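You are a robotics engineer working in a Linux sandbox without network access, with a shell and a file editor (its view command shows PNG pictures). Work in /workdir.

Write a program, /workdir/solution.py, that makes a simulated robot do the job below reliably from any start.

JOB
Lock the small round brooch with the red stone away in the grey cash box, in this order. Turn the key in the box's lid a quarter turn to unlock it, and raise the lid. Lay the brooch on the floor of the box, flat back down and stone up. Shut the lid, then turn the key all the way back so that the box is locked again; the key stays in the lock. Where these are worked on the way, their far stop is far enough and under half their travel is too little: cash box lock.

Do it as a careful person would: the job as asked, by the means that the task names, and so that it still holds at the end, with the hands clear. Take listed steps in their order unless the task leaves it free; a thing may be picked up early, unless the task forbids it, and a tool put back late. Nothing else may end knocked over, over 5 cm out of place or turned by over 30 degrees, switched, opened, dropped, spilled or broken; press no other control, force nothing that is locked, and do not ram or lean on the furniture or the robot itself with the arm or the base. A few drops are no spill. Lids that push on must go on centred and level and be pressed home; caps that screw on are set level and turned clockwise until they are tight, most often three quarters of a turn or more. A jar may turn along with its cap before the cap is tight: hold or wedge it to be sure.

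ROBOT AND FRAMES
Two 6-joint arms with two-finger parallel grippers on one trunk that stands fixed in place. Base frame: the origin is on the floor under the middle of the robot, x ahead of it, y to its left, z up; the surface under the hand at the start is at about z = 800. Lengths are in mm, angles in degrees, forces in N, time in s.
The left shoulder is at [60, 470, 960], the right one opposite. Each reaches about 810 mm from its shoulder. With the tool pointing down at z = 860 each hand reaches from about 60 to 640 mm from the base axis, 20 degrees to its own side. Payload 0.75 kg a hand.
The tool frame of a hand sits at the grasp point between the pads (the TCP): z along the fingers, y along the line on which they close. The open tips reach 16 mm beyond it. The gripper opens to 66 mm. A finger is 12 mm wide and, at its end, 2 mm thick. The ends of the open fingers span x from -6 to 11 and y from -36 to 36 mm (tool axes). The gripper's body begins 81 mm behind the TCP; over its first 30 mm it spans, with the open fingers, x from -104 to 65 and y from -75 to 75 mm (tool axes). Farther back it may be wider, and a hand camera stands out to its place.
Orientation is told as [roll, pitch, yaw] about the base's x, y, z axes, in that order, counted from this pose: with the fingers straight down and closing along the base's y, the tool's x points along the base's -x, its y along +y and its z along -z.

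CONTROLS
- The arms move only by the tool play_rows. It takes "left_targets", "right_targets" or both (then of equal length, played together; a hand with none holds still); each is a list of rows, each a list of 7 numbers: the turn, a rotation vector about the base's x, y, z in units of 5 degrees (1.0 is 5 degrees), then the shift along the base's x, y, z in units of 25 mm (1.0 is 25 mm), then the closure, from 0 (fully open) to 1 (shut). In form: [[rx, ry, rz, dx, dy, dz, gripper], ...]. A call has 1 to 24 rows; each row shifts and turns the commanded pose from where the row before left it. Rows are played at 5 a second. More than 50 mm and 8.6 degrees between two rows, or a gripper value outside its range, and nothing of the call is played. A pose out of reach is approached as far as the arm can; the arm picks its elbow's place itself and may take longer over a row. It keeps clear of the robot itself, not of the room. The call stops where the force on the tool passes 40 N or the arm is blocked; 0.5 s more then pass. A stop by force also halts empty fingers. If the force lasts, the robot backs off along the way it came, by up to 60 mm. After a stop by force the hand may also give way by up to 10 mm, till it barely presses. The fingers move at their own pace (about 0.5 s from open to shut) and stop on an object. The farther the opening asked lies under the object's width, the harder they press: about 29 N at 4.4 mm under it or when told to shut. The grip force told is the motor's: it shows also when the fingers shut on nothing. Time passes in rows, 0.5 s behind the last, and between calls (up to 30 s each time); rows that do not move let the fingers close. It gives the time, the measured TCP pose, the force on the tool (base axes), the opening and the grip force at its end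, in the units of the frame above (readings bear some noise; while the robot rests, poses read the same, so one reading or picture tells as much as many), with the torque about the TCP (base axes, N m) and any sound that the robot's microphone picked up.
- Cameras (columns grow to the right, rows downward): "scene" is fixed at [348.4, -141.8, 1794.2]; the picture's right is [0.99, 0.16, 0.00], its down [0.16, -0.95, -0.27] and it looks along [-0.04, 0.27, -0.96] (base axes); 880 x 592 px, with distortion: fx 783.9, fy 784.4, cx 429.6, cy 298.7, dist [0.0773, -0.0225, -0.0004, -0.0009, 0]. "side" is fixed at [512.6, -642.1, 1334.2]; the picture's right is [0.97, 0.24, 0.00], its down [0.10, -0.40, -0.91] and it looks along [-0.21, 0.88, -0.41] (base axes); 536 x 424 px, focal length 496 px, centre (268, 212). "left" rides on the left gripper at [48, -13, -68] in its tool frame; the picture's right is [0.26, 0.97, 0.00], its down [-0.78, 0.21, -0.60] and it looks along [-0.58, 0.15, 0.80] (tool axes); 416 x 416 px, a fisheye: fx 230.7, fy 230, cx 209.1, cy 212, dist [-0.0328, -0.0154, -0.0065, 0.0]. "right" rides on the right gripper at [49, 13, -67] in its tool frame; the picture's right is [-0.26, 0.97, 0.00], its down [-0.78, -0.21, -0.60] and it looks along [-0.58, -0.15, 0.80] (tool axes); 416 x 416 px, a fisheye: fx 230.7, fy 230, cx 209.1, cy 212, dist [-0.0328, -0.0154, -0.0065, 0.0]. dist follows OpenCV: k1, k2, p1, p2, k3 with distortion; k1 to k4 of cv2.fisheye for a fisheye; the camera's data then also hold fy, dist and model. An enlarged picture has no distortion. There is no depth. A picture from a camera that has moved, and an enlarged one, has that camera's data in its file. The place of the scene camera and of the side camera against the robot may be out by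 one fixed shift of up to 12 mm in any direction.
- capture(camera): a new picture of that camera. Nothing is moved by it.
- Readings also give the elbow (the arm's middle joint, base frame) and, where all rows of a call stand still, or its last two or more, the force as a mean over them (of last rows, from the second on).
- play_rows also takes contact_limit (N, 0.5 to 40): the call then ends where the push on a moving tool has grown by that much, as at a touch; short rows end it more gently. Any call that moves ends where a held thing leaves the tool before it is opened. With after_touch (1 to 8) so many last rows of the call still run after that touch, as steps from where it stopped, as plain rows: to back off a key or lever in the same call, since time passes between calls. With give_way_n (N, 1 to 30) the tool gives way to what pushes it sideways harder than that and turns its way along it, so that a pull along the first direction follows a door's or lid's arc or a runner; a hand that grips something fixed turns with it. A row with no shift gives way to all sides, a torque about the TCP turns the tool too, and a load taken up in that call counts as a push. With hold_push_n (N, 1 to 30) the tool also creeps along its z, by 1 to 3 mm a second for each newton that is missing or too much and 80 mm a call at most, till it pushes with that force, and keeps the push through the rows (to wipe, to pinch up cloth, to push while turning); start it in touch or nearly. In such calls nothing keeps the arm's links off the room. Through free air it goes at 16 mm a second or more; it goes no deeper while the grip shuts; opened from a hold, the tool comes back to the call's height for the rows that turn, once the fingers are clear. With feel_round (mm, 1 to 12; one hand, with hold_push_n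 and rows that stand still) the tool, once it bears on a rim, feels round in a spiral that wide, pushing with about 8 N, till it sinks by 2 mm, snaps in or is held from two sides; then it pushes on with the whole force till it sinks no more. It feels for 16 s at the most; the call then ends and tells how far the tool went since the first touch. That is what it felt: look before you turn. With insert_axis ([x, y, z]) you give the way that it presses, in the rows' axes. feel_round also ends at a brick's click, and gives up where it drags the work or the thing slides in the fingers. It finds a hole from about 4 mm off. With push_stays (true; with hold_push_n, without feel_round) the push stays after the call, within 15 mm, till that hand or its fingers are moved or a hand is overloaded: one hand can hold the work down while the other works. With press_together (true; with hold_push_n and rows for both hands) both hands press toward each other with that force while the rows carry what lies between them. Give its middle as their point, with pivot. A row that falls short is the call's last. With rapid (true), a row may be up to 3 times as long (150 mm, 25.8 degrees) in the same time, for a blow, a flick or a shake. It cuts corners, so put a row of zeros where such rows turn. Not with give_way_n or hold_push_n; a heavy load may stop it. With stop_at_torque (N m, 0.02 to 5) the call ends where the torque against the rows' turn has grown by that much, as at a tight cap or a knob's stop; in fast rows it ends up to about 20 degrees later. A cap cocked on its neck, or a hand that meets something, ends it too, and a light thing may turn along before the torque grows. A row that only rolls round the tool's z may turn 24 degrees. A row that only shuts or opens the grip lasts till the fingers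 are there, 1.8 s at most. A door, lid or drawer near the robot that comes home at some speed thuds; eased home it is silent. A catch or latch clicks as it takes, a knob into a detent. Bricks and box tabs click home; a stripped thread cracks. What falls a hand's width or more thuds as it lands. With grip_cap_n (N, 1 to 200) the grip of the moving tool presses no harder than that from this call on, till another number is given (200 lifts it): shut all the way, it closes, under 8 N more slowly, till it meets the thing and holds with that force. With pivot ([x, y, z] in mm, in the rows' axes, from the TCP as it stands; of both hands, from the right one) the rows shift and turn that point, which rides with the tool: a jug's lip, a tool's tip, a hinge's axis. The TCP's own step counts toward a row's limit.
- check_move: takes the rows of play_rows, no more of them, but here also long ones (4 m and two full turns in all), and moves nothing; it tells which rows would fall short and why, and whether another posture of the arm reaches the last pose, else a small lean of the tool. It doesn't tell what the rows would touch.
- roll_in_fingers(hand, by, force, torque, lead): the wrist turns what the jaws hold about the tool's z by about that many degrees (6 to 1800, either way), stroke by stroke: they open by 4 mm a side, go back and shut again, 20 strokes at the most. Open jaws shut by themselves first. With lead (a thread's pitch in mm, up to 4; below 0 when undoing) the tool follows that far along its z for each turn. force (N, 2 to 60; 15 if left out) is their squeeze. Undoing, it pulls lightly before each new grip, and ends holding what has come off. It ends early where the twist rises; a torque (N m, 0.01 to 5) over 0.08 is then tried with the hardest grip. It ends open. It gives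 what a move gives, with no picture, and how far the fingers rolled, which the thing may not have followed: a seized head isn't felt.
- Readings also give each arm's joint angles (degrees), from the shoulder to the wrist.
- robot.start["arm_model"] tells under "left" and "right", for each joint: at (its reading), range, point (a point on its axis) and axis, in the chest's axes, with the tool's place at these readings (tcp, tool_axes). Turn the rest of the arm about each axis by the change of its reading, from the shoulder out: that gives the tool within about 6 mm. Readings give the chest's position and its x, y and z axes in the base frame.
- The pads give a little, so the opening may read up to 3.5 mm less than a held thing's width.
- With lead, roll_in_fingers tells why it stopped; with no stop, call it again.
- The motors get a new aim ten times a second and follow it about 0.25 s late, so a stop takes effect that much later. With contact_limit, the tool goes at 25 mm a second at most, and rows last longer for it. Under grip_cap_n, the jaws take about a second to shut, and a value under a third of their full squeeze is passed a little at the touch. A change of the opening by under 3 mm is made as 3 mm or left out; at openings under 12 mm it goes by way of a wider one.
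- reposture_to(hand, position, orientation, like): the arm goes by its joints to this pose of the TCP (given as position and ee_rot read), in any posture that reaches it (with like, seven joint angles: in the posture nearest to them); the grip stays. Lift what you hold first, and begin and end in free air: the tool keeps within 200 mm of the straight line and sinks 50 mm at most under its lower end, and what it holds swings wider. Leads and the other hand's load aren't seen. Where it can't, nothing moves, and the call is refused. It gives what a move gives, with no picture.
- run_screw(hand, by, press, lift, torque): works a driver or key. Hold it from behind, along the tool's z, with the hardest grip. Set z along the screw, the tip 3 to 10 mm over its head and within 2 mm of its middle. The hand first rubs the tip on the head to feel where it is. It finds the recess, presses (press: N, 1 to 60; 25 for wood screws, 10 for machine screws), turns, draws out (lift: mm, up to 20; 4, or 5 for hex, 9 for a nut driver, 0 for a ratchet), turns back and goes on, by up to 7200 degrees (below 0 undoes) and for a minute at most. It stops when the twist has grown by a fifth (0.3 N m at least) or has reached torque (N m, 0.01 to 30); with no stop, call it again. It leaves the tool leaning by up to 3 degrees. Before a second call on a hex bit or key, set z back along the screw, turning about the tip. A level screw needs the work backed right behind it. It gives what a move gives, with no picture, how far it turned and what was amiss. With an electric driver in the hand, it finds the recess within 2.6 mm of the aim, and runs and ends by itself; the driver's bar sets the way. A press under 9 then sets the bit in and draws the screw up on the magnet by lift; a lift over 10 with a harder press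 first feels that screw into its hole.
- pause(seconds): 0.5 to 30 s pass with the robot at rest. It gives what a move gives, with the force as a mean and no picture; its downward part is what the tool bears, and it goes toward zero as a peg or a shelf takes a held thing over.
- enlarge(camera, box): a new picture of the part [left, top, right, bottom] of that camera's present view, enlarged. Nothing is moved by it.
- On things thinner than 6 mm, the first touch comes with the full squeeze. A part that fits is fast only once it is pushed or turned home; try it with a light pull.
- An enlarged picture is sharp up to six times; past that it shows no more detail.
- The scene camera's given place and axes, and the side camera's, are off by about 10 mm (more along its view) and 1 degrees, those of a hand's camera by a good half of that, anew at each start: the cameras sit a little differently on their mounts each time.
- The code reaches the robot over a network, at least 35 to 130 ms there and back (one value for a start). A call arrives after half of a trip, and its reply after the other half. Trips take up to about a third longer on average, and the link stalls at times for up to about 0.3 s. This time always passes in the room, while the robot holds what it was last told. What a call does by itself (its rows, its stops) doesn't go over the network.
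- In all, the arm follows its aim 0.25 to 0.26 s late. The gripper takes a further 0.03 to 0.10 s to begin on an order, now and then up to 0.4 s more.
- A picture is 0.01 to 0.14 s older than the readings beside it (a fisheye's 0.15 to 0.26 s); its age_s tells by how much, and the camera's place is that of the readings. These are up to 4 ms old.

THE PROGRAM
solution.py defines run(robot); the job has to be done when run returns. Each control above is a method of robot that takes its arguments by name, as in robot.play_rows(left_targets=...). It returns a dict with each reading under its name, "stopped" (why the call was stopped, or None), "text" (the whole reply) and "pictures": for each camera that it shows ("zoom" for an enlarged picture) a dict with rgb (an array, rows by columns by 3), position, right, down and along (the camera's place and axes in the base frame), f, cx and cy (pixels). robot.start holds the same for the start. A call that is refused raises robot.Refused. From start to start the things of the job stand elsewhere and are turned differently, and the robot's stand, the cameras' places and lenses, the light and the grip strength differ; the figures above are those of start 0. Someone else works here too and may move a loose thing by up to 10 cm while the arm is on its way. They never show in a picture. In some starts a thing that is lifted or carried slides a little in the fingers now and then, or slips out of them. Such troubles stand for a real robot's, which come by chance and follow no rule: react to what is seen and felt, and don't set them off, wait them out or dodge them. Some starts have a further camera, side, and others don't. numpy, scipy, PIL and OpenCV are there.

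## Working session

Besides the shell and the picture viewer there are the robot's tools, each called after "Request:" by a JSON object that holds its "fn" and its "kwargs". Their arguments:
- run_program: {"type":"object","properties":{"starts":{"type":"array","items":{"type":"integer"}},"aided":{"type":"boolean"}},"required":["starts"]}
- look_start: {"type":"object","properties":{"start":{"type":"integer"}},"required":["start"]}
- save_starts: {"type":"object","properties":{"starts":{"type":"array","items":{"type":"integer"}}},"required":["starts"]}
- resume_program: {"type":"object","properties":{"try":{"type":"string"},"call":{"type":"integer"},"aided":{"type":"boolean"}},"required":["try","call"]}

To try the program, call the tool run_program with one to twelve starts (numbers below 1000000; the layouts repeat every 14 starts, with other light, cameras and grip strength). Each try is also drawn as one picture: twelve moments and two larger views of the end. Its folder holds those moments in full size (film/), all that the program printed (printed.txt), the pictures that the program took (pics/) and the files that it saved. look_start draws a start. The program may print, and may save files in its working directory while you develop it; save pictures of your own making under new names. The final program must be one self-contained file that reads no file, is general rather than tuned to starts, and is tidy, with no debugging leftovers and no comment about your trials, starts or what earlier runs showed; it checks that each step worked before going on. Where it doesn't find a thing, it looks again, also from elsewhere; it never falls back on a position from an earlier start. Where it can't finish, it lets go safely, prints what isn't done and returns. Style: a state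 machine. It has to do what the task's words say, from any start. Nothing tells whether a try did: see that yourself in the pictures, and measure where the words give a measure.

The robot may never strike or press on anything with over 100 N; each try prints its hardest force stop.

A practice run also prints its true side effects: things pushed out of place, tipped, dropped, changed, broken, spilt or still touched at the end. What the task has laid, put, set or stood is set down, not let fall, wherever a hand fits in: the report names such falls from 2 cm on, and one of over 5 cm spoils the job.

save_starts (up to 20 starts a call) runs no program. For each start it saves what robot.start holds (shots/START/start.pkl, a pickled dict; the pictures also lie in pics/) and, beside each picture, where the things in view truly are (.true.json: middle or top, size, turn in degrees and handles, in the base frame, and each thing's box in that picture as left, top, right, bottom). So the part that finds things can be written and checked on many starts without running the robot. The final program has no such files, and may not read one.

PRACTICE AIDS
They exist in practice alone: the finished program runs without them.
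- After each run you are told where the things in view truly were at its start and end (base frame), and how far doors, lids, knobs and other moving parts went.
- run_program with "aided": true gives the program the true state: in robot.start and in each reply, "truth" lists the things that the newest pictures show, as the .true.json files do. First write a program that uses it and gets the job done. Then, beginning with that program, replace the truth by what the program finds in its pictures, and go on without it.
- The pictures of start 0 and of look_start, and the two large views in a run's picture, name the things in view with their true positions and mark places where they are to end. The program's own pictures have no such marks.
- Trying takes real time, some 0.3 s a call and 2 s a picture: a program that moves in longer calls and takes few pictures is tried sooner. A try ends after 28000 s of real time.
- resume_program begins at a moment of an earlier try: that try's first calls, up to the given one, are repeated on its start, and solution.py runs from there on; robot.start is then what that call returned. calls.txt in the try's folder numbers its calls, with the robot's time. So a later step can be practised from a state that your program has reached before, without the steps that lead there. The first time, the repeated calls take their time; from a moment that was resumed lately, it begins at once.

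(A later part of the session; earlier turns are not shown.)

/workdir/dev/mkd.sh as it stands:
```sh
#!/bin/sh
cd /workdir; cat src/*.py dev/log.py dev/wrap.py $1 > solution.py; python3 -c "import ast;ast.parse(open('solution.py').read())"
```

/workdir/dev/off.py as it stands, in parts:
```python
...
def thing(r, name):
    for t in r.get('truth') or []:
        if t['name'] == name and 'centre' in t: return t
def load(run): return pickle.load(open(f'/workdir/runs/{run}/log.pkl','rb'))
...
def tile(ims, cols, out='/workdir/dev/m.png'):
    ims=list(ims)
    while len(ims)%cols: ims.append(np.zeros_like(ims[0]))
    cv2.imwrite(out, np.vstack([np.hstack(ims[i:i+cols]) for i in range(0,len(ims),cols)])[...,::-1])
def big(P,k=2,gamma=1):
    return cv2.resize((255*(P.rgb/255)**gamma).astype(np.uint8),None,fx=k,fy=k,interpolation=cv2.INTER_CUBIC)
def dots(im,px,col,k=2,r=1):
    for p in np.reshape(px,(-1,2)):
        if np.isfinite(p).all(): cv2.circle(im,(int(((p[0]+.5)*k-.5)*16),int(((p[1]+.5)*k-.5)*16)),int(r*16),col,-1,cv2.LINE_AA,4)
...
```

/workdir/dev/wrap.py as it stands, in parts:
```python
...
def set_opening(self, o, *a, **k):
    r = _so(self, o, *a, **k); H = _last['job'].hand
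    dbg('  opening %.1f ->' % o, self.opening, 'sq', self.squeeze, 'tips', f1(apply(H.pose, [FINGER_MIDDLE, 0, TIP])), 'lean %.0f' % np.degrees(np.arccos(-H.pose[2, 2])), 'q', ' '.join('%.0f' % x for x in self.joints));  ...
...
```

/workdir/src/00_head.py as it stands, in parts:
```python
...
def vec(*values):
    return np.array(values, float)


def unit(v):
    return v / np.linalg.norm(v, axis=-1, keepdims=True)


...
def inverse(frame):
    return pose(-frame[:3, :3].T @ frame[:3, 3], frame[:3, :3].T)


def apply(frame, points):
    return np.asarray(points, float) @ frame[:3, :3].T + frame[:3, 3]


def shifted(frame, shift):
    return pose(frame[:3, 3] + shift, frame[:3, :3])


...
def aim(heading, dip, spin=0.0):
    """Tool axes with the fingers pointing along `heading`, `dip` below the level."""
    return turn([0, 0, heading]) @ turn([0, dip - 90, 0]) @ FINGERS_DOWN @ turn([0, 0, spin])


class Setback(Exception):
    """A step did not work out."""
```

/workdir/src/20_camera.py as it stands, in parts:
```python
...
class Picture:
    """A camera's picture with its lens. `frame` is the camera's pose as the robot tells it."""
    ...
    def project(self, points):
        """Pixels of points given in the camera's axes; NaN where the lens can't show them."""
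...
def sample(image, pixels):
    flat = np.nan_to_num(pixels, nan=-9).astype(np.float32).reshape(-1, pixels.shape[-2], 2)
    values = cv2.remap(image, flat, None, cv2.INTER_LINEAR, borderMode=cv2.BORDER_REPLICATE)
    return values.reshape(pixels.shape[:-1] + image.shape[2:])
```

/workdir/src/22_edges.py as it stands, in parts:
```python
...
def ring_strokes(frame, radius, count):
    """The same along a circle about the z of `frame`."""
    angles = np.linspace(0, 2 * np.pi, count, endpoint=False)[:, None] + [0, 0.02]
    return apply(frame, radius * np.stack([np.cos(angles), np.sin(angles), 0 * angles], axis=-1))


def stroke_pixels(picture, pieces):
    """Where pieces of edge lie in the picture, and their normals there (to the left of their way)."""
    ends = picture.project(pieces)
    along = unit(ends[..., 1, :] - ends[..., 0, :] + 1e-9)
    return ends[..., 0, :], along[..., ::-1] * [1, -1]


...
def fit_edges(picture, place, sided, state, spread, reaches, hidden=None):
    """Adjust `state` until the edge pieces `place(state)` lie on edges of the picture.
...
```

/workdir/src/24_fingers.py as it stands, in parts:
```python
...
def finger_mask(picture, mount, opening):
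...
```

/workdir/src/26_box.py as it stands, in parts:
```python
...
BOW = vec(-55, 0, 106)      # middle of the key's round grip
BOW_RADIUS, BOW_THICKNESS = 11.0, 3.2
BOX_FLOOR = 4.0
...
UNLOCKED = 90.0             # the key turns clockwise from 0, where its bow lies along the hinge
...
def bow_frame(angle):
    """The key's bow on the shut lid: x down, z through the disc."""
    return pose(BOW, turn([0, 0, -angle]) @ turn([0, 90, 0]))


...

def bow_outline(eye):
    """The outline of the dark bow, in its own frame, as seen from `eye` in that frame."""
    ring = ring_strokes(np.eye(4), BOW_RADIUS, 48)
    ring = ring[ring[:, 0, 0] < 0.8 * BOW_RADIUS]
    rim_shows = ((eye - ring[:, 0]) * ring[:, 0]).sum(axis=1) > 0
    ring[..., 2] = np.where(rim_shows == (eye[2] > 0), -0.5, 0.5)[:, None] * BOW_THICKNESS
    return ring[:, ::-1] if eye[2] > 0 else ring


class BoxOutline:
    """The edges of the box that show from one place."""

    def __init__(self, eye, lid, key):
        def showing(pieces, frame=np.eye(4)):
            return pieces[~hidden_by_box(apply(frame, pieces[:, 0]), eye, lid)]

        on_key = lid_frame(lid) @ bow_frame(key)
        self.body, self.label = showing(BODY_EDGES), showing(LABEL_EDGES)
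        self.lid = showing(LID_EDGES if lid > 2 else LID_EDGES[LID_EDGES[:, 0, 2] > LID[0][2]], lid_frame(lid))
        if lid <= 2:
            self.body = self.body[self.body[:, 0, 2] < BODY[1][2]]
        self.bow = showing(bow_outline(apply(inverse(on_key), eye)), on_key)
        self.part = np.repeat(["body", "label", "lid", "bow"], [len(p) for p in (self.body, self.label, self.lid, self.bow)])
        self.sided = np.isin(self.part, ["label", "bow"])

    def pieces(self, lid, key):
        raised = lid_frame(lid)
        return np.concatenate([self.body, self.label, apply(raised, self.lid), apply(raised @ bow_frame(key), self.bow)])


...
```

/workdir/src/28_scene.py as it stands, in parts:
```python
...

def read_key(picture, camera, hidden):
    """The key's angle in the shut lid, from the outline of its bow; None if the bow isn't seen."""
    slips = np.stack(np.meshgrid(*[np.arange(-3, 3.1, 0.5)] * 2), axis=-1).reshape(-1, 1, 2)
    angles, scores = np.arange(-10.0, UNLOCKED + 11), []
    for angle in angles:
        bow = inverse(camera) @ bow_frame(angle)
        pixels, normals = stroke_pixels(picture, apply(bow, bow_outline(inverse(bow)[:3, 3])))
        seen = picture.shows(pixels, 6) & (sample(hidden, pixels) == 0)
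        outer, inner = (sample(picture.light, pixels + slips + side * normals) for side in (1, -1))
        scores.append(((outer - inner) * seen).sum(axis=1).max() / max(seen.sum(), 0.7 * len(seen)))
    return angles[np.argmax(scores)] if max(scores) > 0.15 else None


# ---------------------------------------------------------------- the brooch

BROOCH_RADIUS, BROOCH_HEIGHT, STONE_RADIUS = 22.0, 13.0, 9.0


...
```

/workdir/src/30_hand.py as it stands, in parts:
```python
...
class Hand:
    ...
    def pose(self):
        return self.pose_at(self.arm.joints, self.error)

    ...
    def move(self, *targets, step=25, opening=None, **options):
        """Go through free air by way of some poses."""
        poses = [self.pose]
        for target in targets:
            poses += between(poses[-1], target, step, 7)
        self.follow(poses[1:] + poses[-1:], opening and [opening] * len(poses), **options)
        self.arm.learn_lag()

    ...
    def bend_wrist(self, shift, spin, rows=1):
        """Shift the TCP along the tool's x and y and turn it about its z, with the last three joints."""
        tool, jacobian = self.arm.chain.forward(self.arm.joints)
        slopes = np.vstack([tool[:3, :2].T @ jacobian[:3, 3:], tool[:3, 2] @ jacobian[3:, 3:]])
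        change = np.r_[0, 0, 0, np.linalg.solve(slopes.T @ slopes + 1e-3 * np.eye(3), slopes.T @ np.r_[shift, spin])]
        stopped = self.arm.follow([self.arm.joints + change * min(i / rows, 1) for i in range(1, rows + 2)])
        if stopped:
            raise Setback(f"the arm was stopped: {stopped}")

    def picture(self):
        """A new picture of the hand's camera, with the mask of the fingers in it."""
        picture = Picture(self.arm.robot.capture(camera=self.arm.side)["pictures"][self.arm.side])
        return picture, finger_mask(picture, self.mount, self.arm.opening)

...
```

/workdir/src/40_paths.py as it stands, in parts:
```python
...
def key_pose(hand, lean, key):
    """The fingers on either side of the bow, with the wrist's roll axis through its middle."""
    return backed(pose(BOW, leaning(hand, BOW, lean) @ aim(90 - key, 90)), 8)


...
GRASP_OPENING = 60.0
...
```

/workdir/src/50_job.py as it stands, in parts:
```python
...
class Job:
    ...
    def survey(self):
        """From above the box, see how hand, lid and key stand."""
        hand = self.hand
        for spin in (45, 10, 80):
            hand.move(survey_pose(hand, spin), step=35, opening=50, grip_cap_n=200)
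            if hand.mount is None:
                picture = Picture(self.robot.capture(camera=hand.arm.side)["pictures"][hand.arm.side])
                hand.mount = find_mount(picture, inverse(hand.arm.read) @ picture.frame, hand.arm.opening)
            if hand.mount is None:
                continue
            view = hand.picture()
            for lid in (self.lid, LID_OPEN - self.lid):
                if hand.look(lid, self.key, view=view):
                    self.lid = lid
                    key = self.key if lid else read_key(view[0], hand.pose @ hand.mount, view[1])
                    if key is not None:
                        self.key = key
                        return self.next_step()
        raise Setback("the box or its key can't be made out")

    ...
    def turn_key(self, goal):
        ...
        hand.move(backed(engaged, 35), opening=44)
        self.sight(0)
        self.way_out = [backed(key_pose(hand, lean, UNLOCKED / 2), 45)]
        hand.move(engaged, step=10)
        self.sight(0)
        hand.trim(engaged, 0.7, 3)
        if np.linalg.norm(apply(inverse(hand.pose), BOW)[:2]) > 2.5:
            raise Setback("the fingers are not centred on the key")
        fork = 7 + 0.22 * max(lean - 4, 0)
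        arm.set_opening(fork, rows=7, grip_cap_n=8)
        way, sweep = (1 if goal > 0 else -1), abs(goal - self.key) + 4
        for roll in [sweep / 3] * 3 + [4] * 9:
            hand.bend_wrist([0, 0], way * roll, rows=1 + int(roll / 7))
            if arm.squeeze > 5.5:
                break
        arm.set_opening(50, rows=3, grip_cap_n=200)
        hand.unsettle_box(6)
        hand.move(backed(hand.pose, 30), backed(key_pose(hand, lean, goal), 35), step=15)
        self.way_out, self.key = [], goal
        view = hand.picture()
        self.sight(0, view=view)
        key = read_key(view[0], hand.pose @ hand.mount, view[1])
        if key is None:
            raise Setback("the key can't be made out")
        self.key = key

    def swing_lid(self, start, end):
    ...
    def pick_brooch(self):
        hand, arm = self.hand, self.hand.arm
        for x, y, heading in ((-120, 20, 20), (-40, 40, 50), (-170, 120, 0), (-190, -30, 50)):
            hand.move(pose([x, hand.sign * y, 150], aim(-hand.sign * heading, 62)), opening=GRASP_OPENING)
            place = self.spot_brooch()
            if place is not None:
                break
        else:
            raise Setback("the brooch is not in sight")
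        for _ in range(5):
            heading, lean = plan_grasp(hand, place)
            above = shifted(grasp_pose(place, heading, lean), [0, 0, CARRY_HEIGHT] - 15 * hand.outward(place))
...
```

View /workdir/dev/m.png

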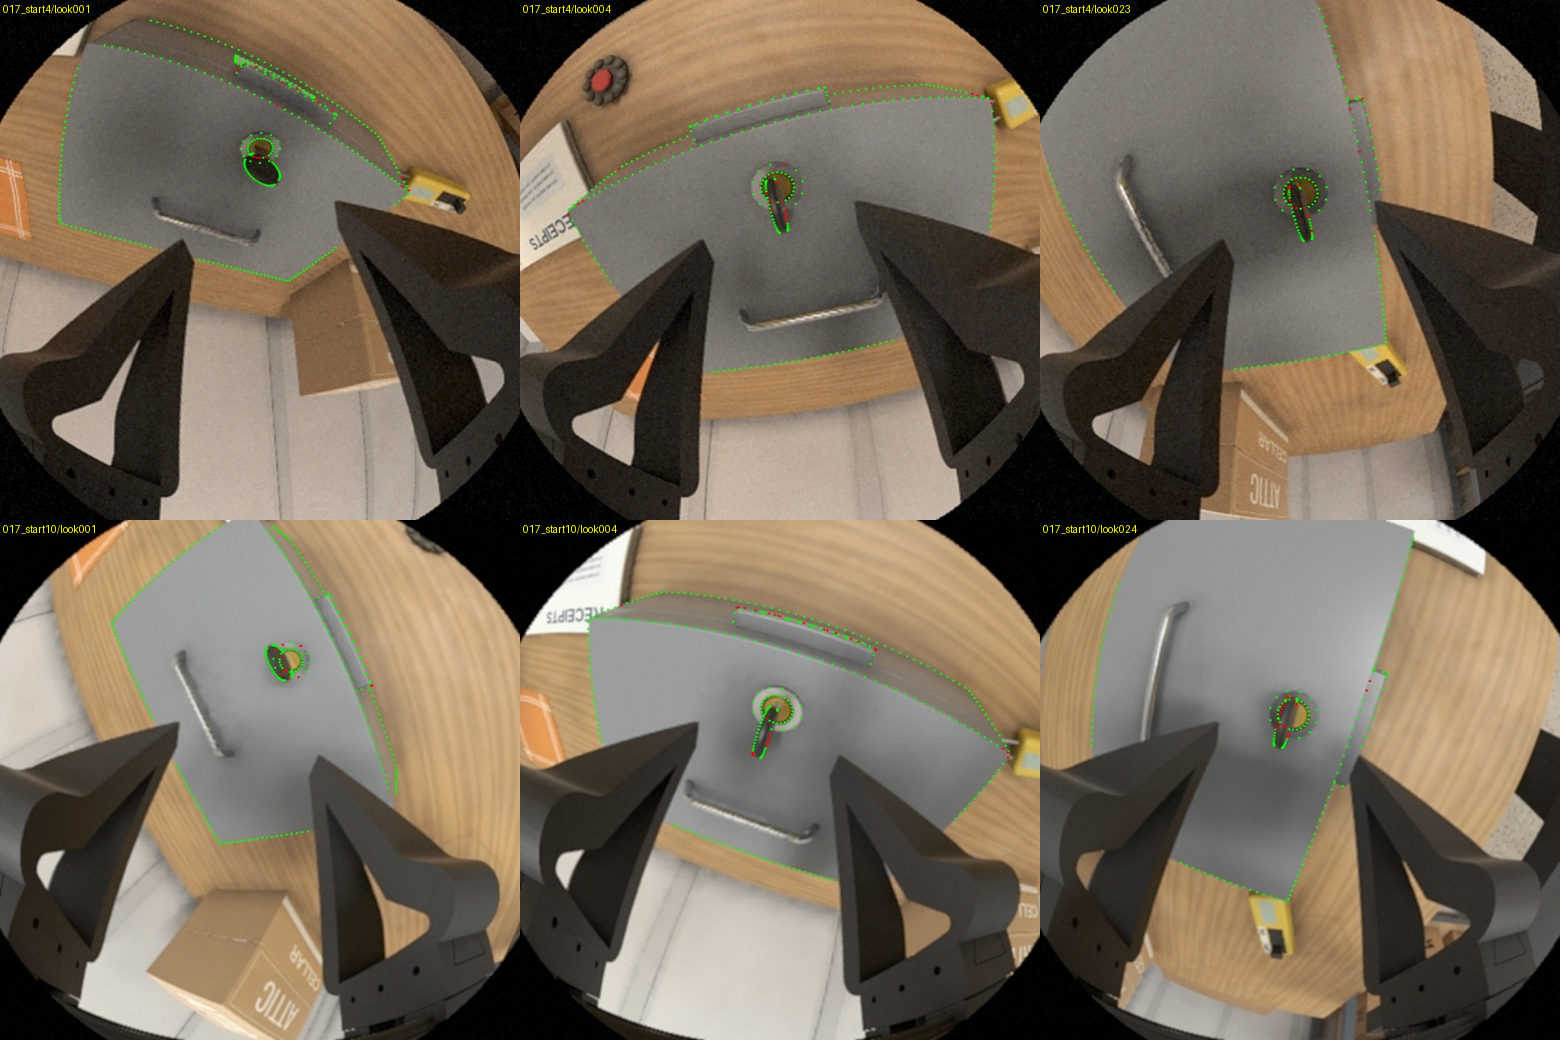

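```bash
cd /workdir; python3 - <<'E'
import re
s=open('src/28_scene.py').read()
a=s.index('def read_key'); b=s.index('# ---------------------------------------------------------------- the brooch')
s=s[:a]+'''def read_key(picture, camera, hidden):
    """The key's angle in the shut lid, from the outline of its bow; None if the bow isn't seen."""
    def outline(angle, slip):
        bow = inverse(shifted(camera, slip)) @ bow_frame(angle)
        return apply(bow, bow_outline(inverse(bow)[:3, 3]))

    sided, readings = np.ones(len(outline(0, 0)), bool), []
    for guess in np.arange(0, UNLOCKED + 1, 10):
        fit = fit_edges(picture, lambda s: outline(guess + s[0], s[1:]), sided, np.zeros(4), vec(15, 1, 1, 1), (4, 3, 2, 2), hidden)
        pixels, normals = stroke_pixels(picture, outline(guess + fit.state[0], fit.state[1:]))
        contrast = sample(picture.light, pixels + normals) - sample(picture.light, pixels - normals)
        if fit.found.sum() > 0.6 * max(fit.seen.sum(), 0.7 * len(sided)):
            readings.append((contrast[fit.seen].mean(), guess + fit.state[0]))
    return max(readings)[1] if readings else None


'''+s[b:]
open('src/28_scene.py','w').write(s)
E
cat > dev/t10.py <<'E'
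exec(open('/workdir/dev/off.py').read())
ims=[]
for run in sys.argv[1:]:
  for d in sorted(glob.glob(f'/workdir/runs/{run}*')):
    out=[]
    for L in pickle.load(open(d+'/log.pkl','rb')):
        if L['expected'][1]>1 or L['state'] not in('survey','unlock','lock') or L['pose'][2,3]<130: continue
        P=Picture(L['data']); m=finger_mask(P,L['mount'],L['opening'])
        k=read_key(P,L['pose']@L['mount'],m); t=(thing(L,'cash box lock') or {}).get('now',np.nan)
        out.append('%d: %s/%.0f'%(L['n'],'%.1f'%k if k is not None else None,t))
    print(d.split('/')[-1],' '.join(out))
E
time python3 dev/t10.py 017
```

```text
017_start10 1: -1.0/0 2: -3.0/0 4: 90.0/90 22: 90.4/90 24: -3.3/-0
017_start4 1: 3.4/0 2: 0.0/0 4: 83.3/90 21: 89.9/90 23: -0.5/-0
real	0m2.061s
user	0m1.439s
sys	0m0.163s
```

```bash
cd /workdir; cat > dev/t11.py <<'E'
exec(open('/workdir/dev/off.py').read())
ims=[]
for d,ns in (('017_start4',(1,2,4,21,23)),('017_start10',(1,2,4,22,24))):
    for L in load(d):
        if L['n'] not in ns: continue
        P=Picture(L['data']); cam=L['pose']@L['mount']; t=thing(L,'cash box lock')['now']
        c=P.project(apply(inverse(cam),BOW-[0,0,5])).round().astype(int)
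        k=5; im=big(P,k,.7); bow=inverse(cam)@bow_frame(t)
        dots(im,P.project(apply(bow,bow_outline(inverse(bow)[:3,3])[:,0])),(0,255,0),k,.9)
        ims.append(im[(c[1]-30)*k:(c[1]+30)*k,(c[0]-30)*k:(c[0]+30)*k])
tile(ims,5)
E
python3 dev/t11.py
```

```text
(no output)
```

View /workdir/dev/m.png

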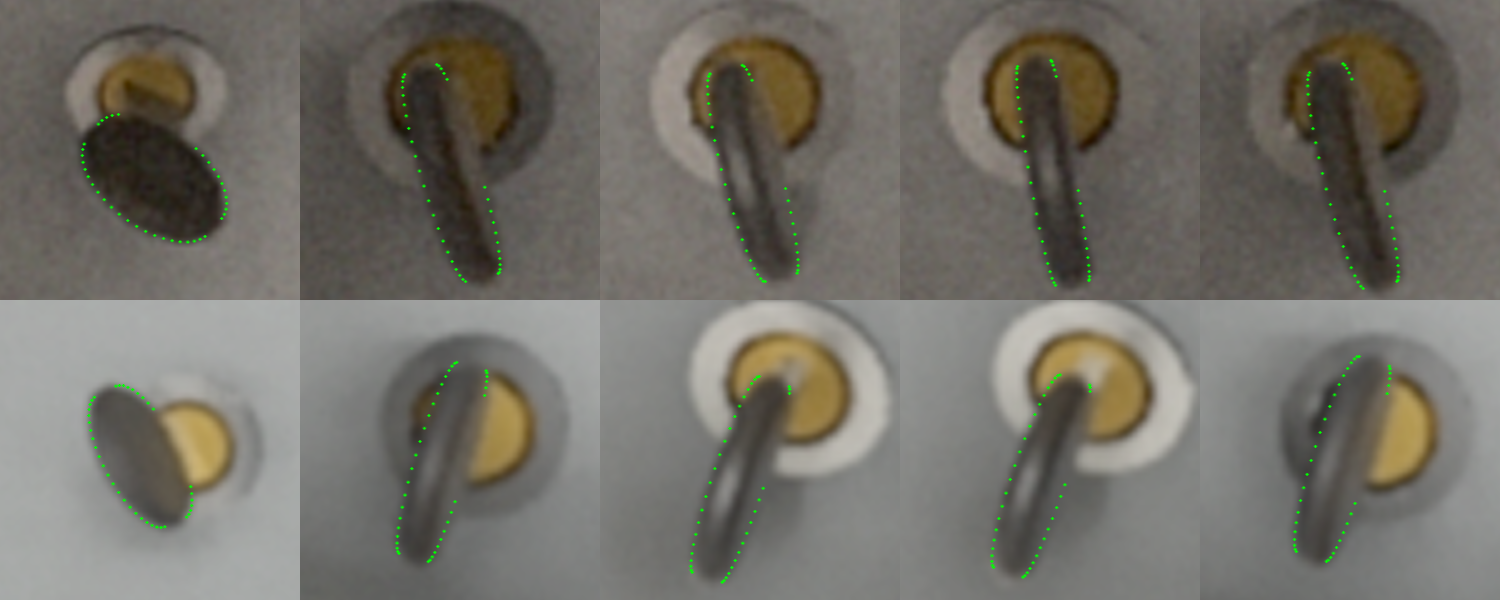

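```bash
cd /workdir; python3 - <<'E'
s=open('src/26_box.py').read()
a=s.index('def bow_outline'); b=s.index('class BoxOutline')
s=s[:a]+'''def bow_outline(eye):
    """The outline of the dark, lens-shaped bow, in its own frame, as seen from `eye` in that frame."""
    toward = unit(eye / BOW_RADII)
    across = unit(np.cross(toward, [0, 0, 1]))
    return ring_strokes(pose(axes=np.array([across, np.cross(toward, across), toward]).T), 1, 40) * BOW_RADII


'''+s[b:]
s=s.replace("BOW_RADIUS, BOW_THICKNESS = 11.0, 3.2","BOW_RADII = vec(11, 11, 2)")
open('src/26_box.py','w').write(s)
E
python3 dev/t10.py 017; sed -i 's/np.array(\[across, np.cross(toward, across), toward\]).T), 1, 40) \* BOW_RADII/np.array([np.cross(toward, across), across, -toward]).T), 1, 40) * BOW_RADII/' src/26_box.py;  python3 dev/t10.py 017; python3 dev/t11.py
```

```text
017_start10 1: None/0 2: None/0 4: None/90 22: None/90 24: None/-0
017_start4 1: None/0 2: None/0 4: None/90 21: None/90 23: None/-0
017_start10 1: 3.4/0 2: 4.3/0 4: 88.1/90 22: 89.1/90 24: 1.6/-0
017_start4 1: -6.0/0 2: 1.5/0 4: 90.3/90 21: 86.7/90 23: -0.4/-0
```

View /workdir/dev/m.png

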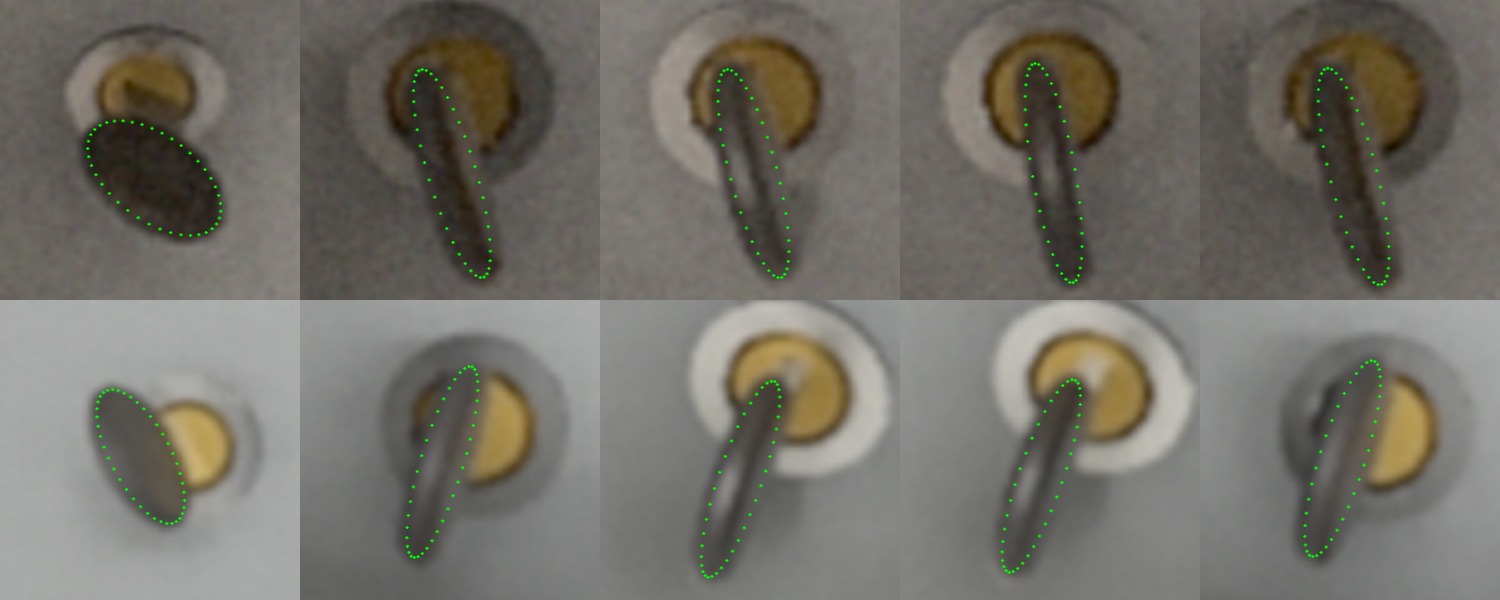

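```bash
cd /workdir; sed -i 's/BOW_RADII = vec(11, 11, 2)/BOW_RADII = vec(11.5, 11.5, 2.5)/' src/26_box.py; python3 dev/t10.py 017
python3 - <<'E'
s=open('src/50_job.py').read()
s=s.replace('''        fork = 7 + 0.22 * max(lean - 4, 0)
        arm.set_opening(fork, rows=7, grip_cap_n=8)
        way, sweep = (1 if goal > 0 else -1), abs(goal - self.key) + 4
        for roll in [sweep / 3] * 3 + [4] * 9:
            hand.bend_wrist([0, 0], way * roll, rows=1 + int(roll / 7))
            if arm.squeeze > 5.5:
                break
''','''        fork = 7 + 0.22 * max(lean - 4, 0)
        arm.set_opening(fork + 9, rows=3)
        arm.set_opening(fork, rows=6, grip_cap_n=8)
        way, sweep = (1 if goal > 0 else -1), abs(goal - self.key) + 4
        for step, roll in enumerate([sweep / 3] * 3 + [4] * 9):
            hand.bend_wrist([0, 0], way * roll, rows=1 + int(roll / 7))
            at_stop = arm.squeeze > (5.5 if step >= 2 else 12)
            if at_stop:
                break
''')
s=s.replace('''            raise Setback("the key can't be made out")
        self.key = key
''','''            raise Setback("the key can't be made out")
        self.key = goal if abs(key - goal) < (12 if at_stop else 4) else key
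''')
s=s.replace("                        self.key = key\n","                        self.key = min((0.0, UNLOCKED, key), key=lambda stop: 8 if stop == key else abs(stop - key))\n")
s=s.replace('''for x, y, heading in ((-120, 20, 20), (-40, 40, 50), (-170, 120, 0), (-190, -30, 50)):
            hand.move(pose([x, hand.sign * y, 150], aim(-hand.sign * heading, 62)), opening=GRASP_OPENING)''','''for x, y, heading, dip in ((-160, 20, 0, 85), (-20, 40, 50, 70), (-150, 170, 0, 85), (-170, -40, 50, 65)):
            hand.move(pose([x, hand.sign * y, 190], aim(-hand.sign * heading, dip)), opening=GRASP_OPENING)''')
open('src/50_job.py','w').write(s)
s=open('src/40_paths.py').read()
s=s.replace("aim(90 - key, 90)), 8)","aim(90 - key, 90)), 9.5)")
open('src/40_paths.py','w').write(s)
s=open('src/30_hand.py').read()
s=s.replace('''for i in range(1, rows + 2)])
        if stopped:''','''for i in range(1, rows + 2)])
        if stopped and "left the tool" not in stopped:''')
open('src/30_hand.py','w').write(s)
E
dev/mkd.sh
```

```text
017_start10 1: 0.2/0 2: 1.9/0 4: 88.7/90 22: 88.3/90 24: None/-0
017_start4 1: -1.2/0 2: 0.9/0 4: 90.9/90 21: 90.2/90 23: 1.0/-0
```

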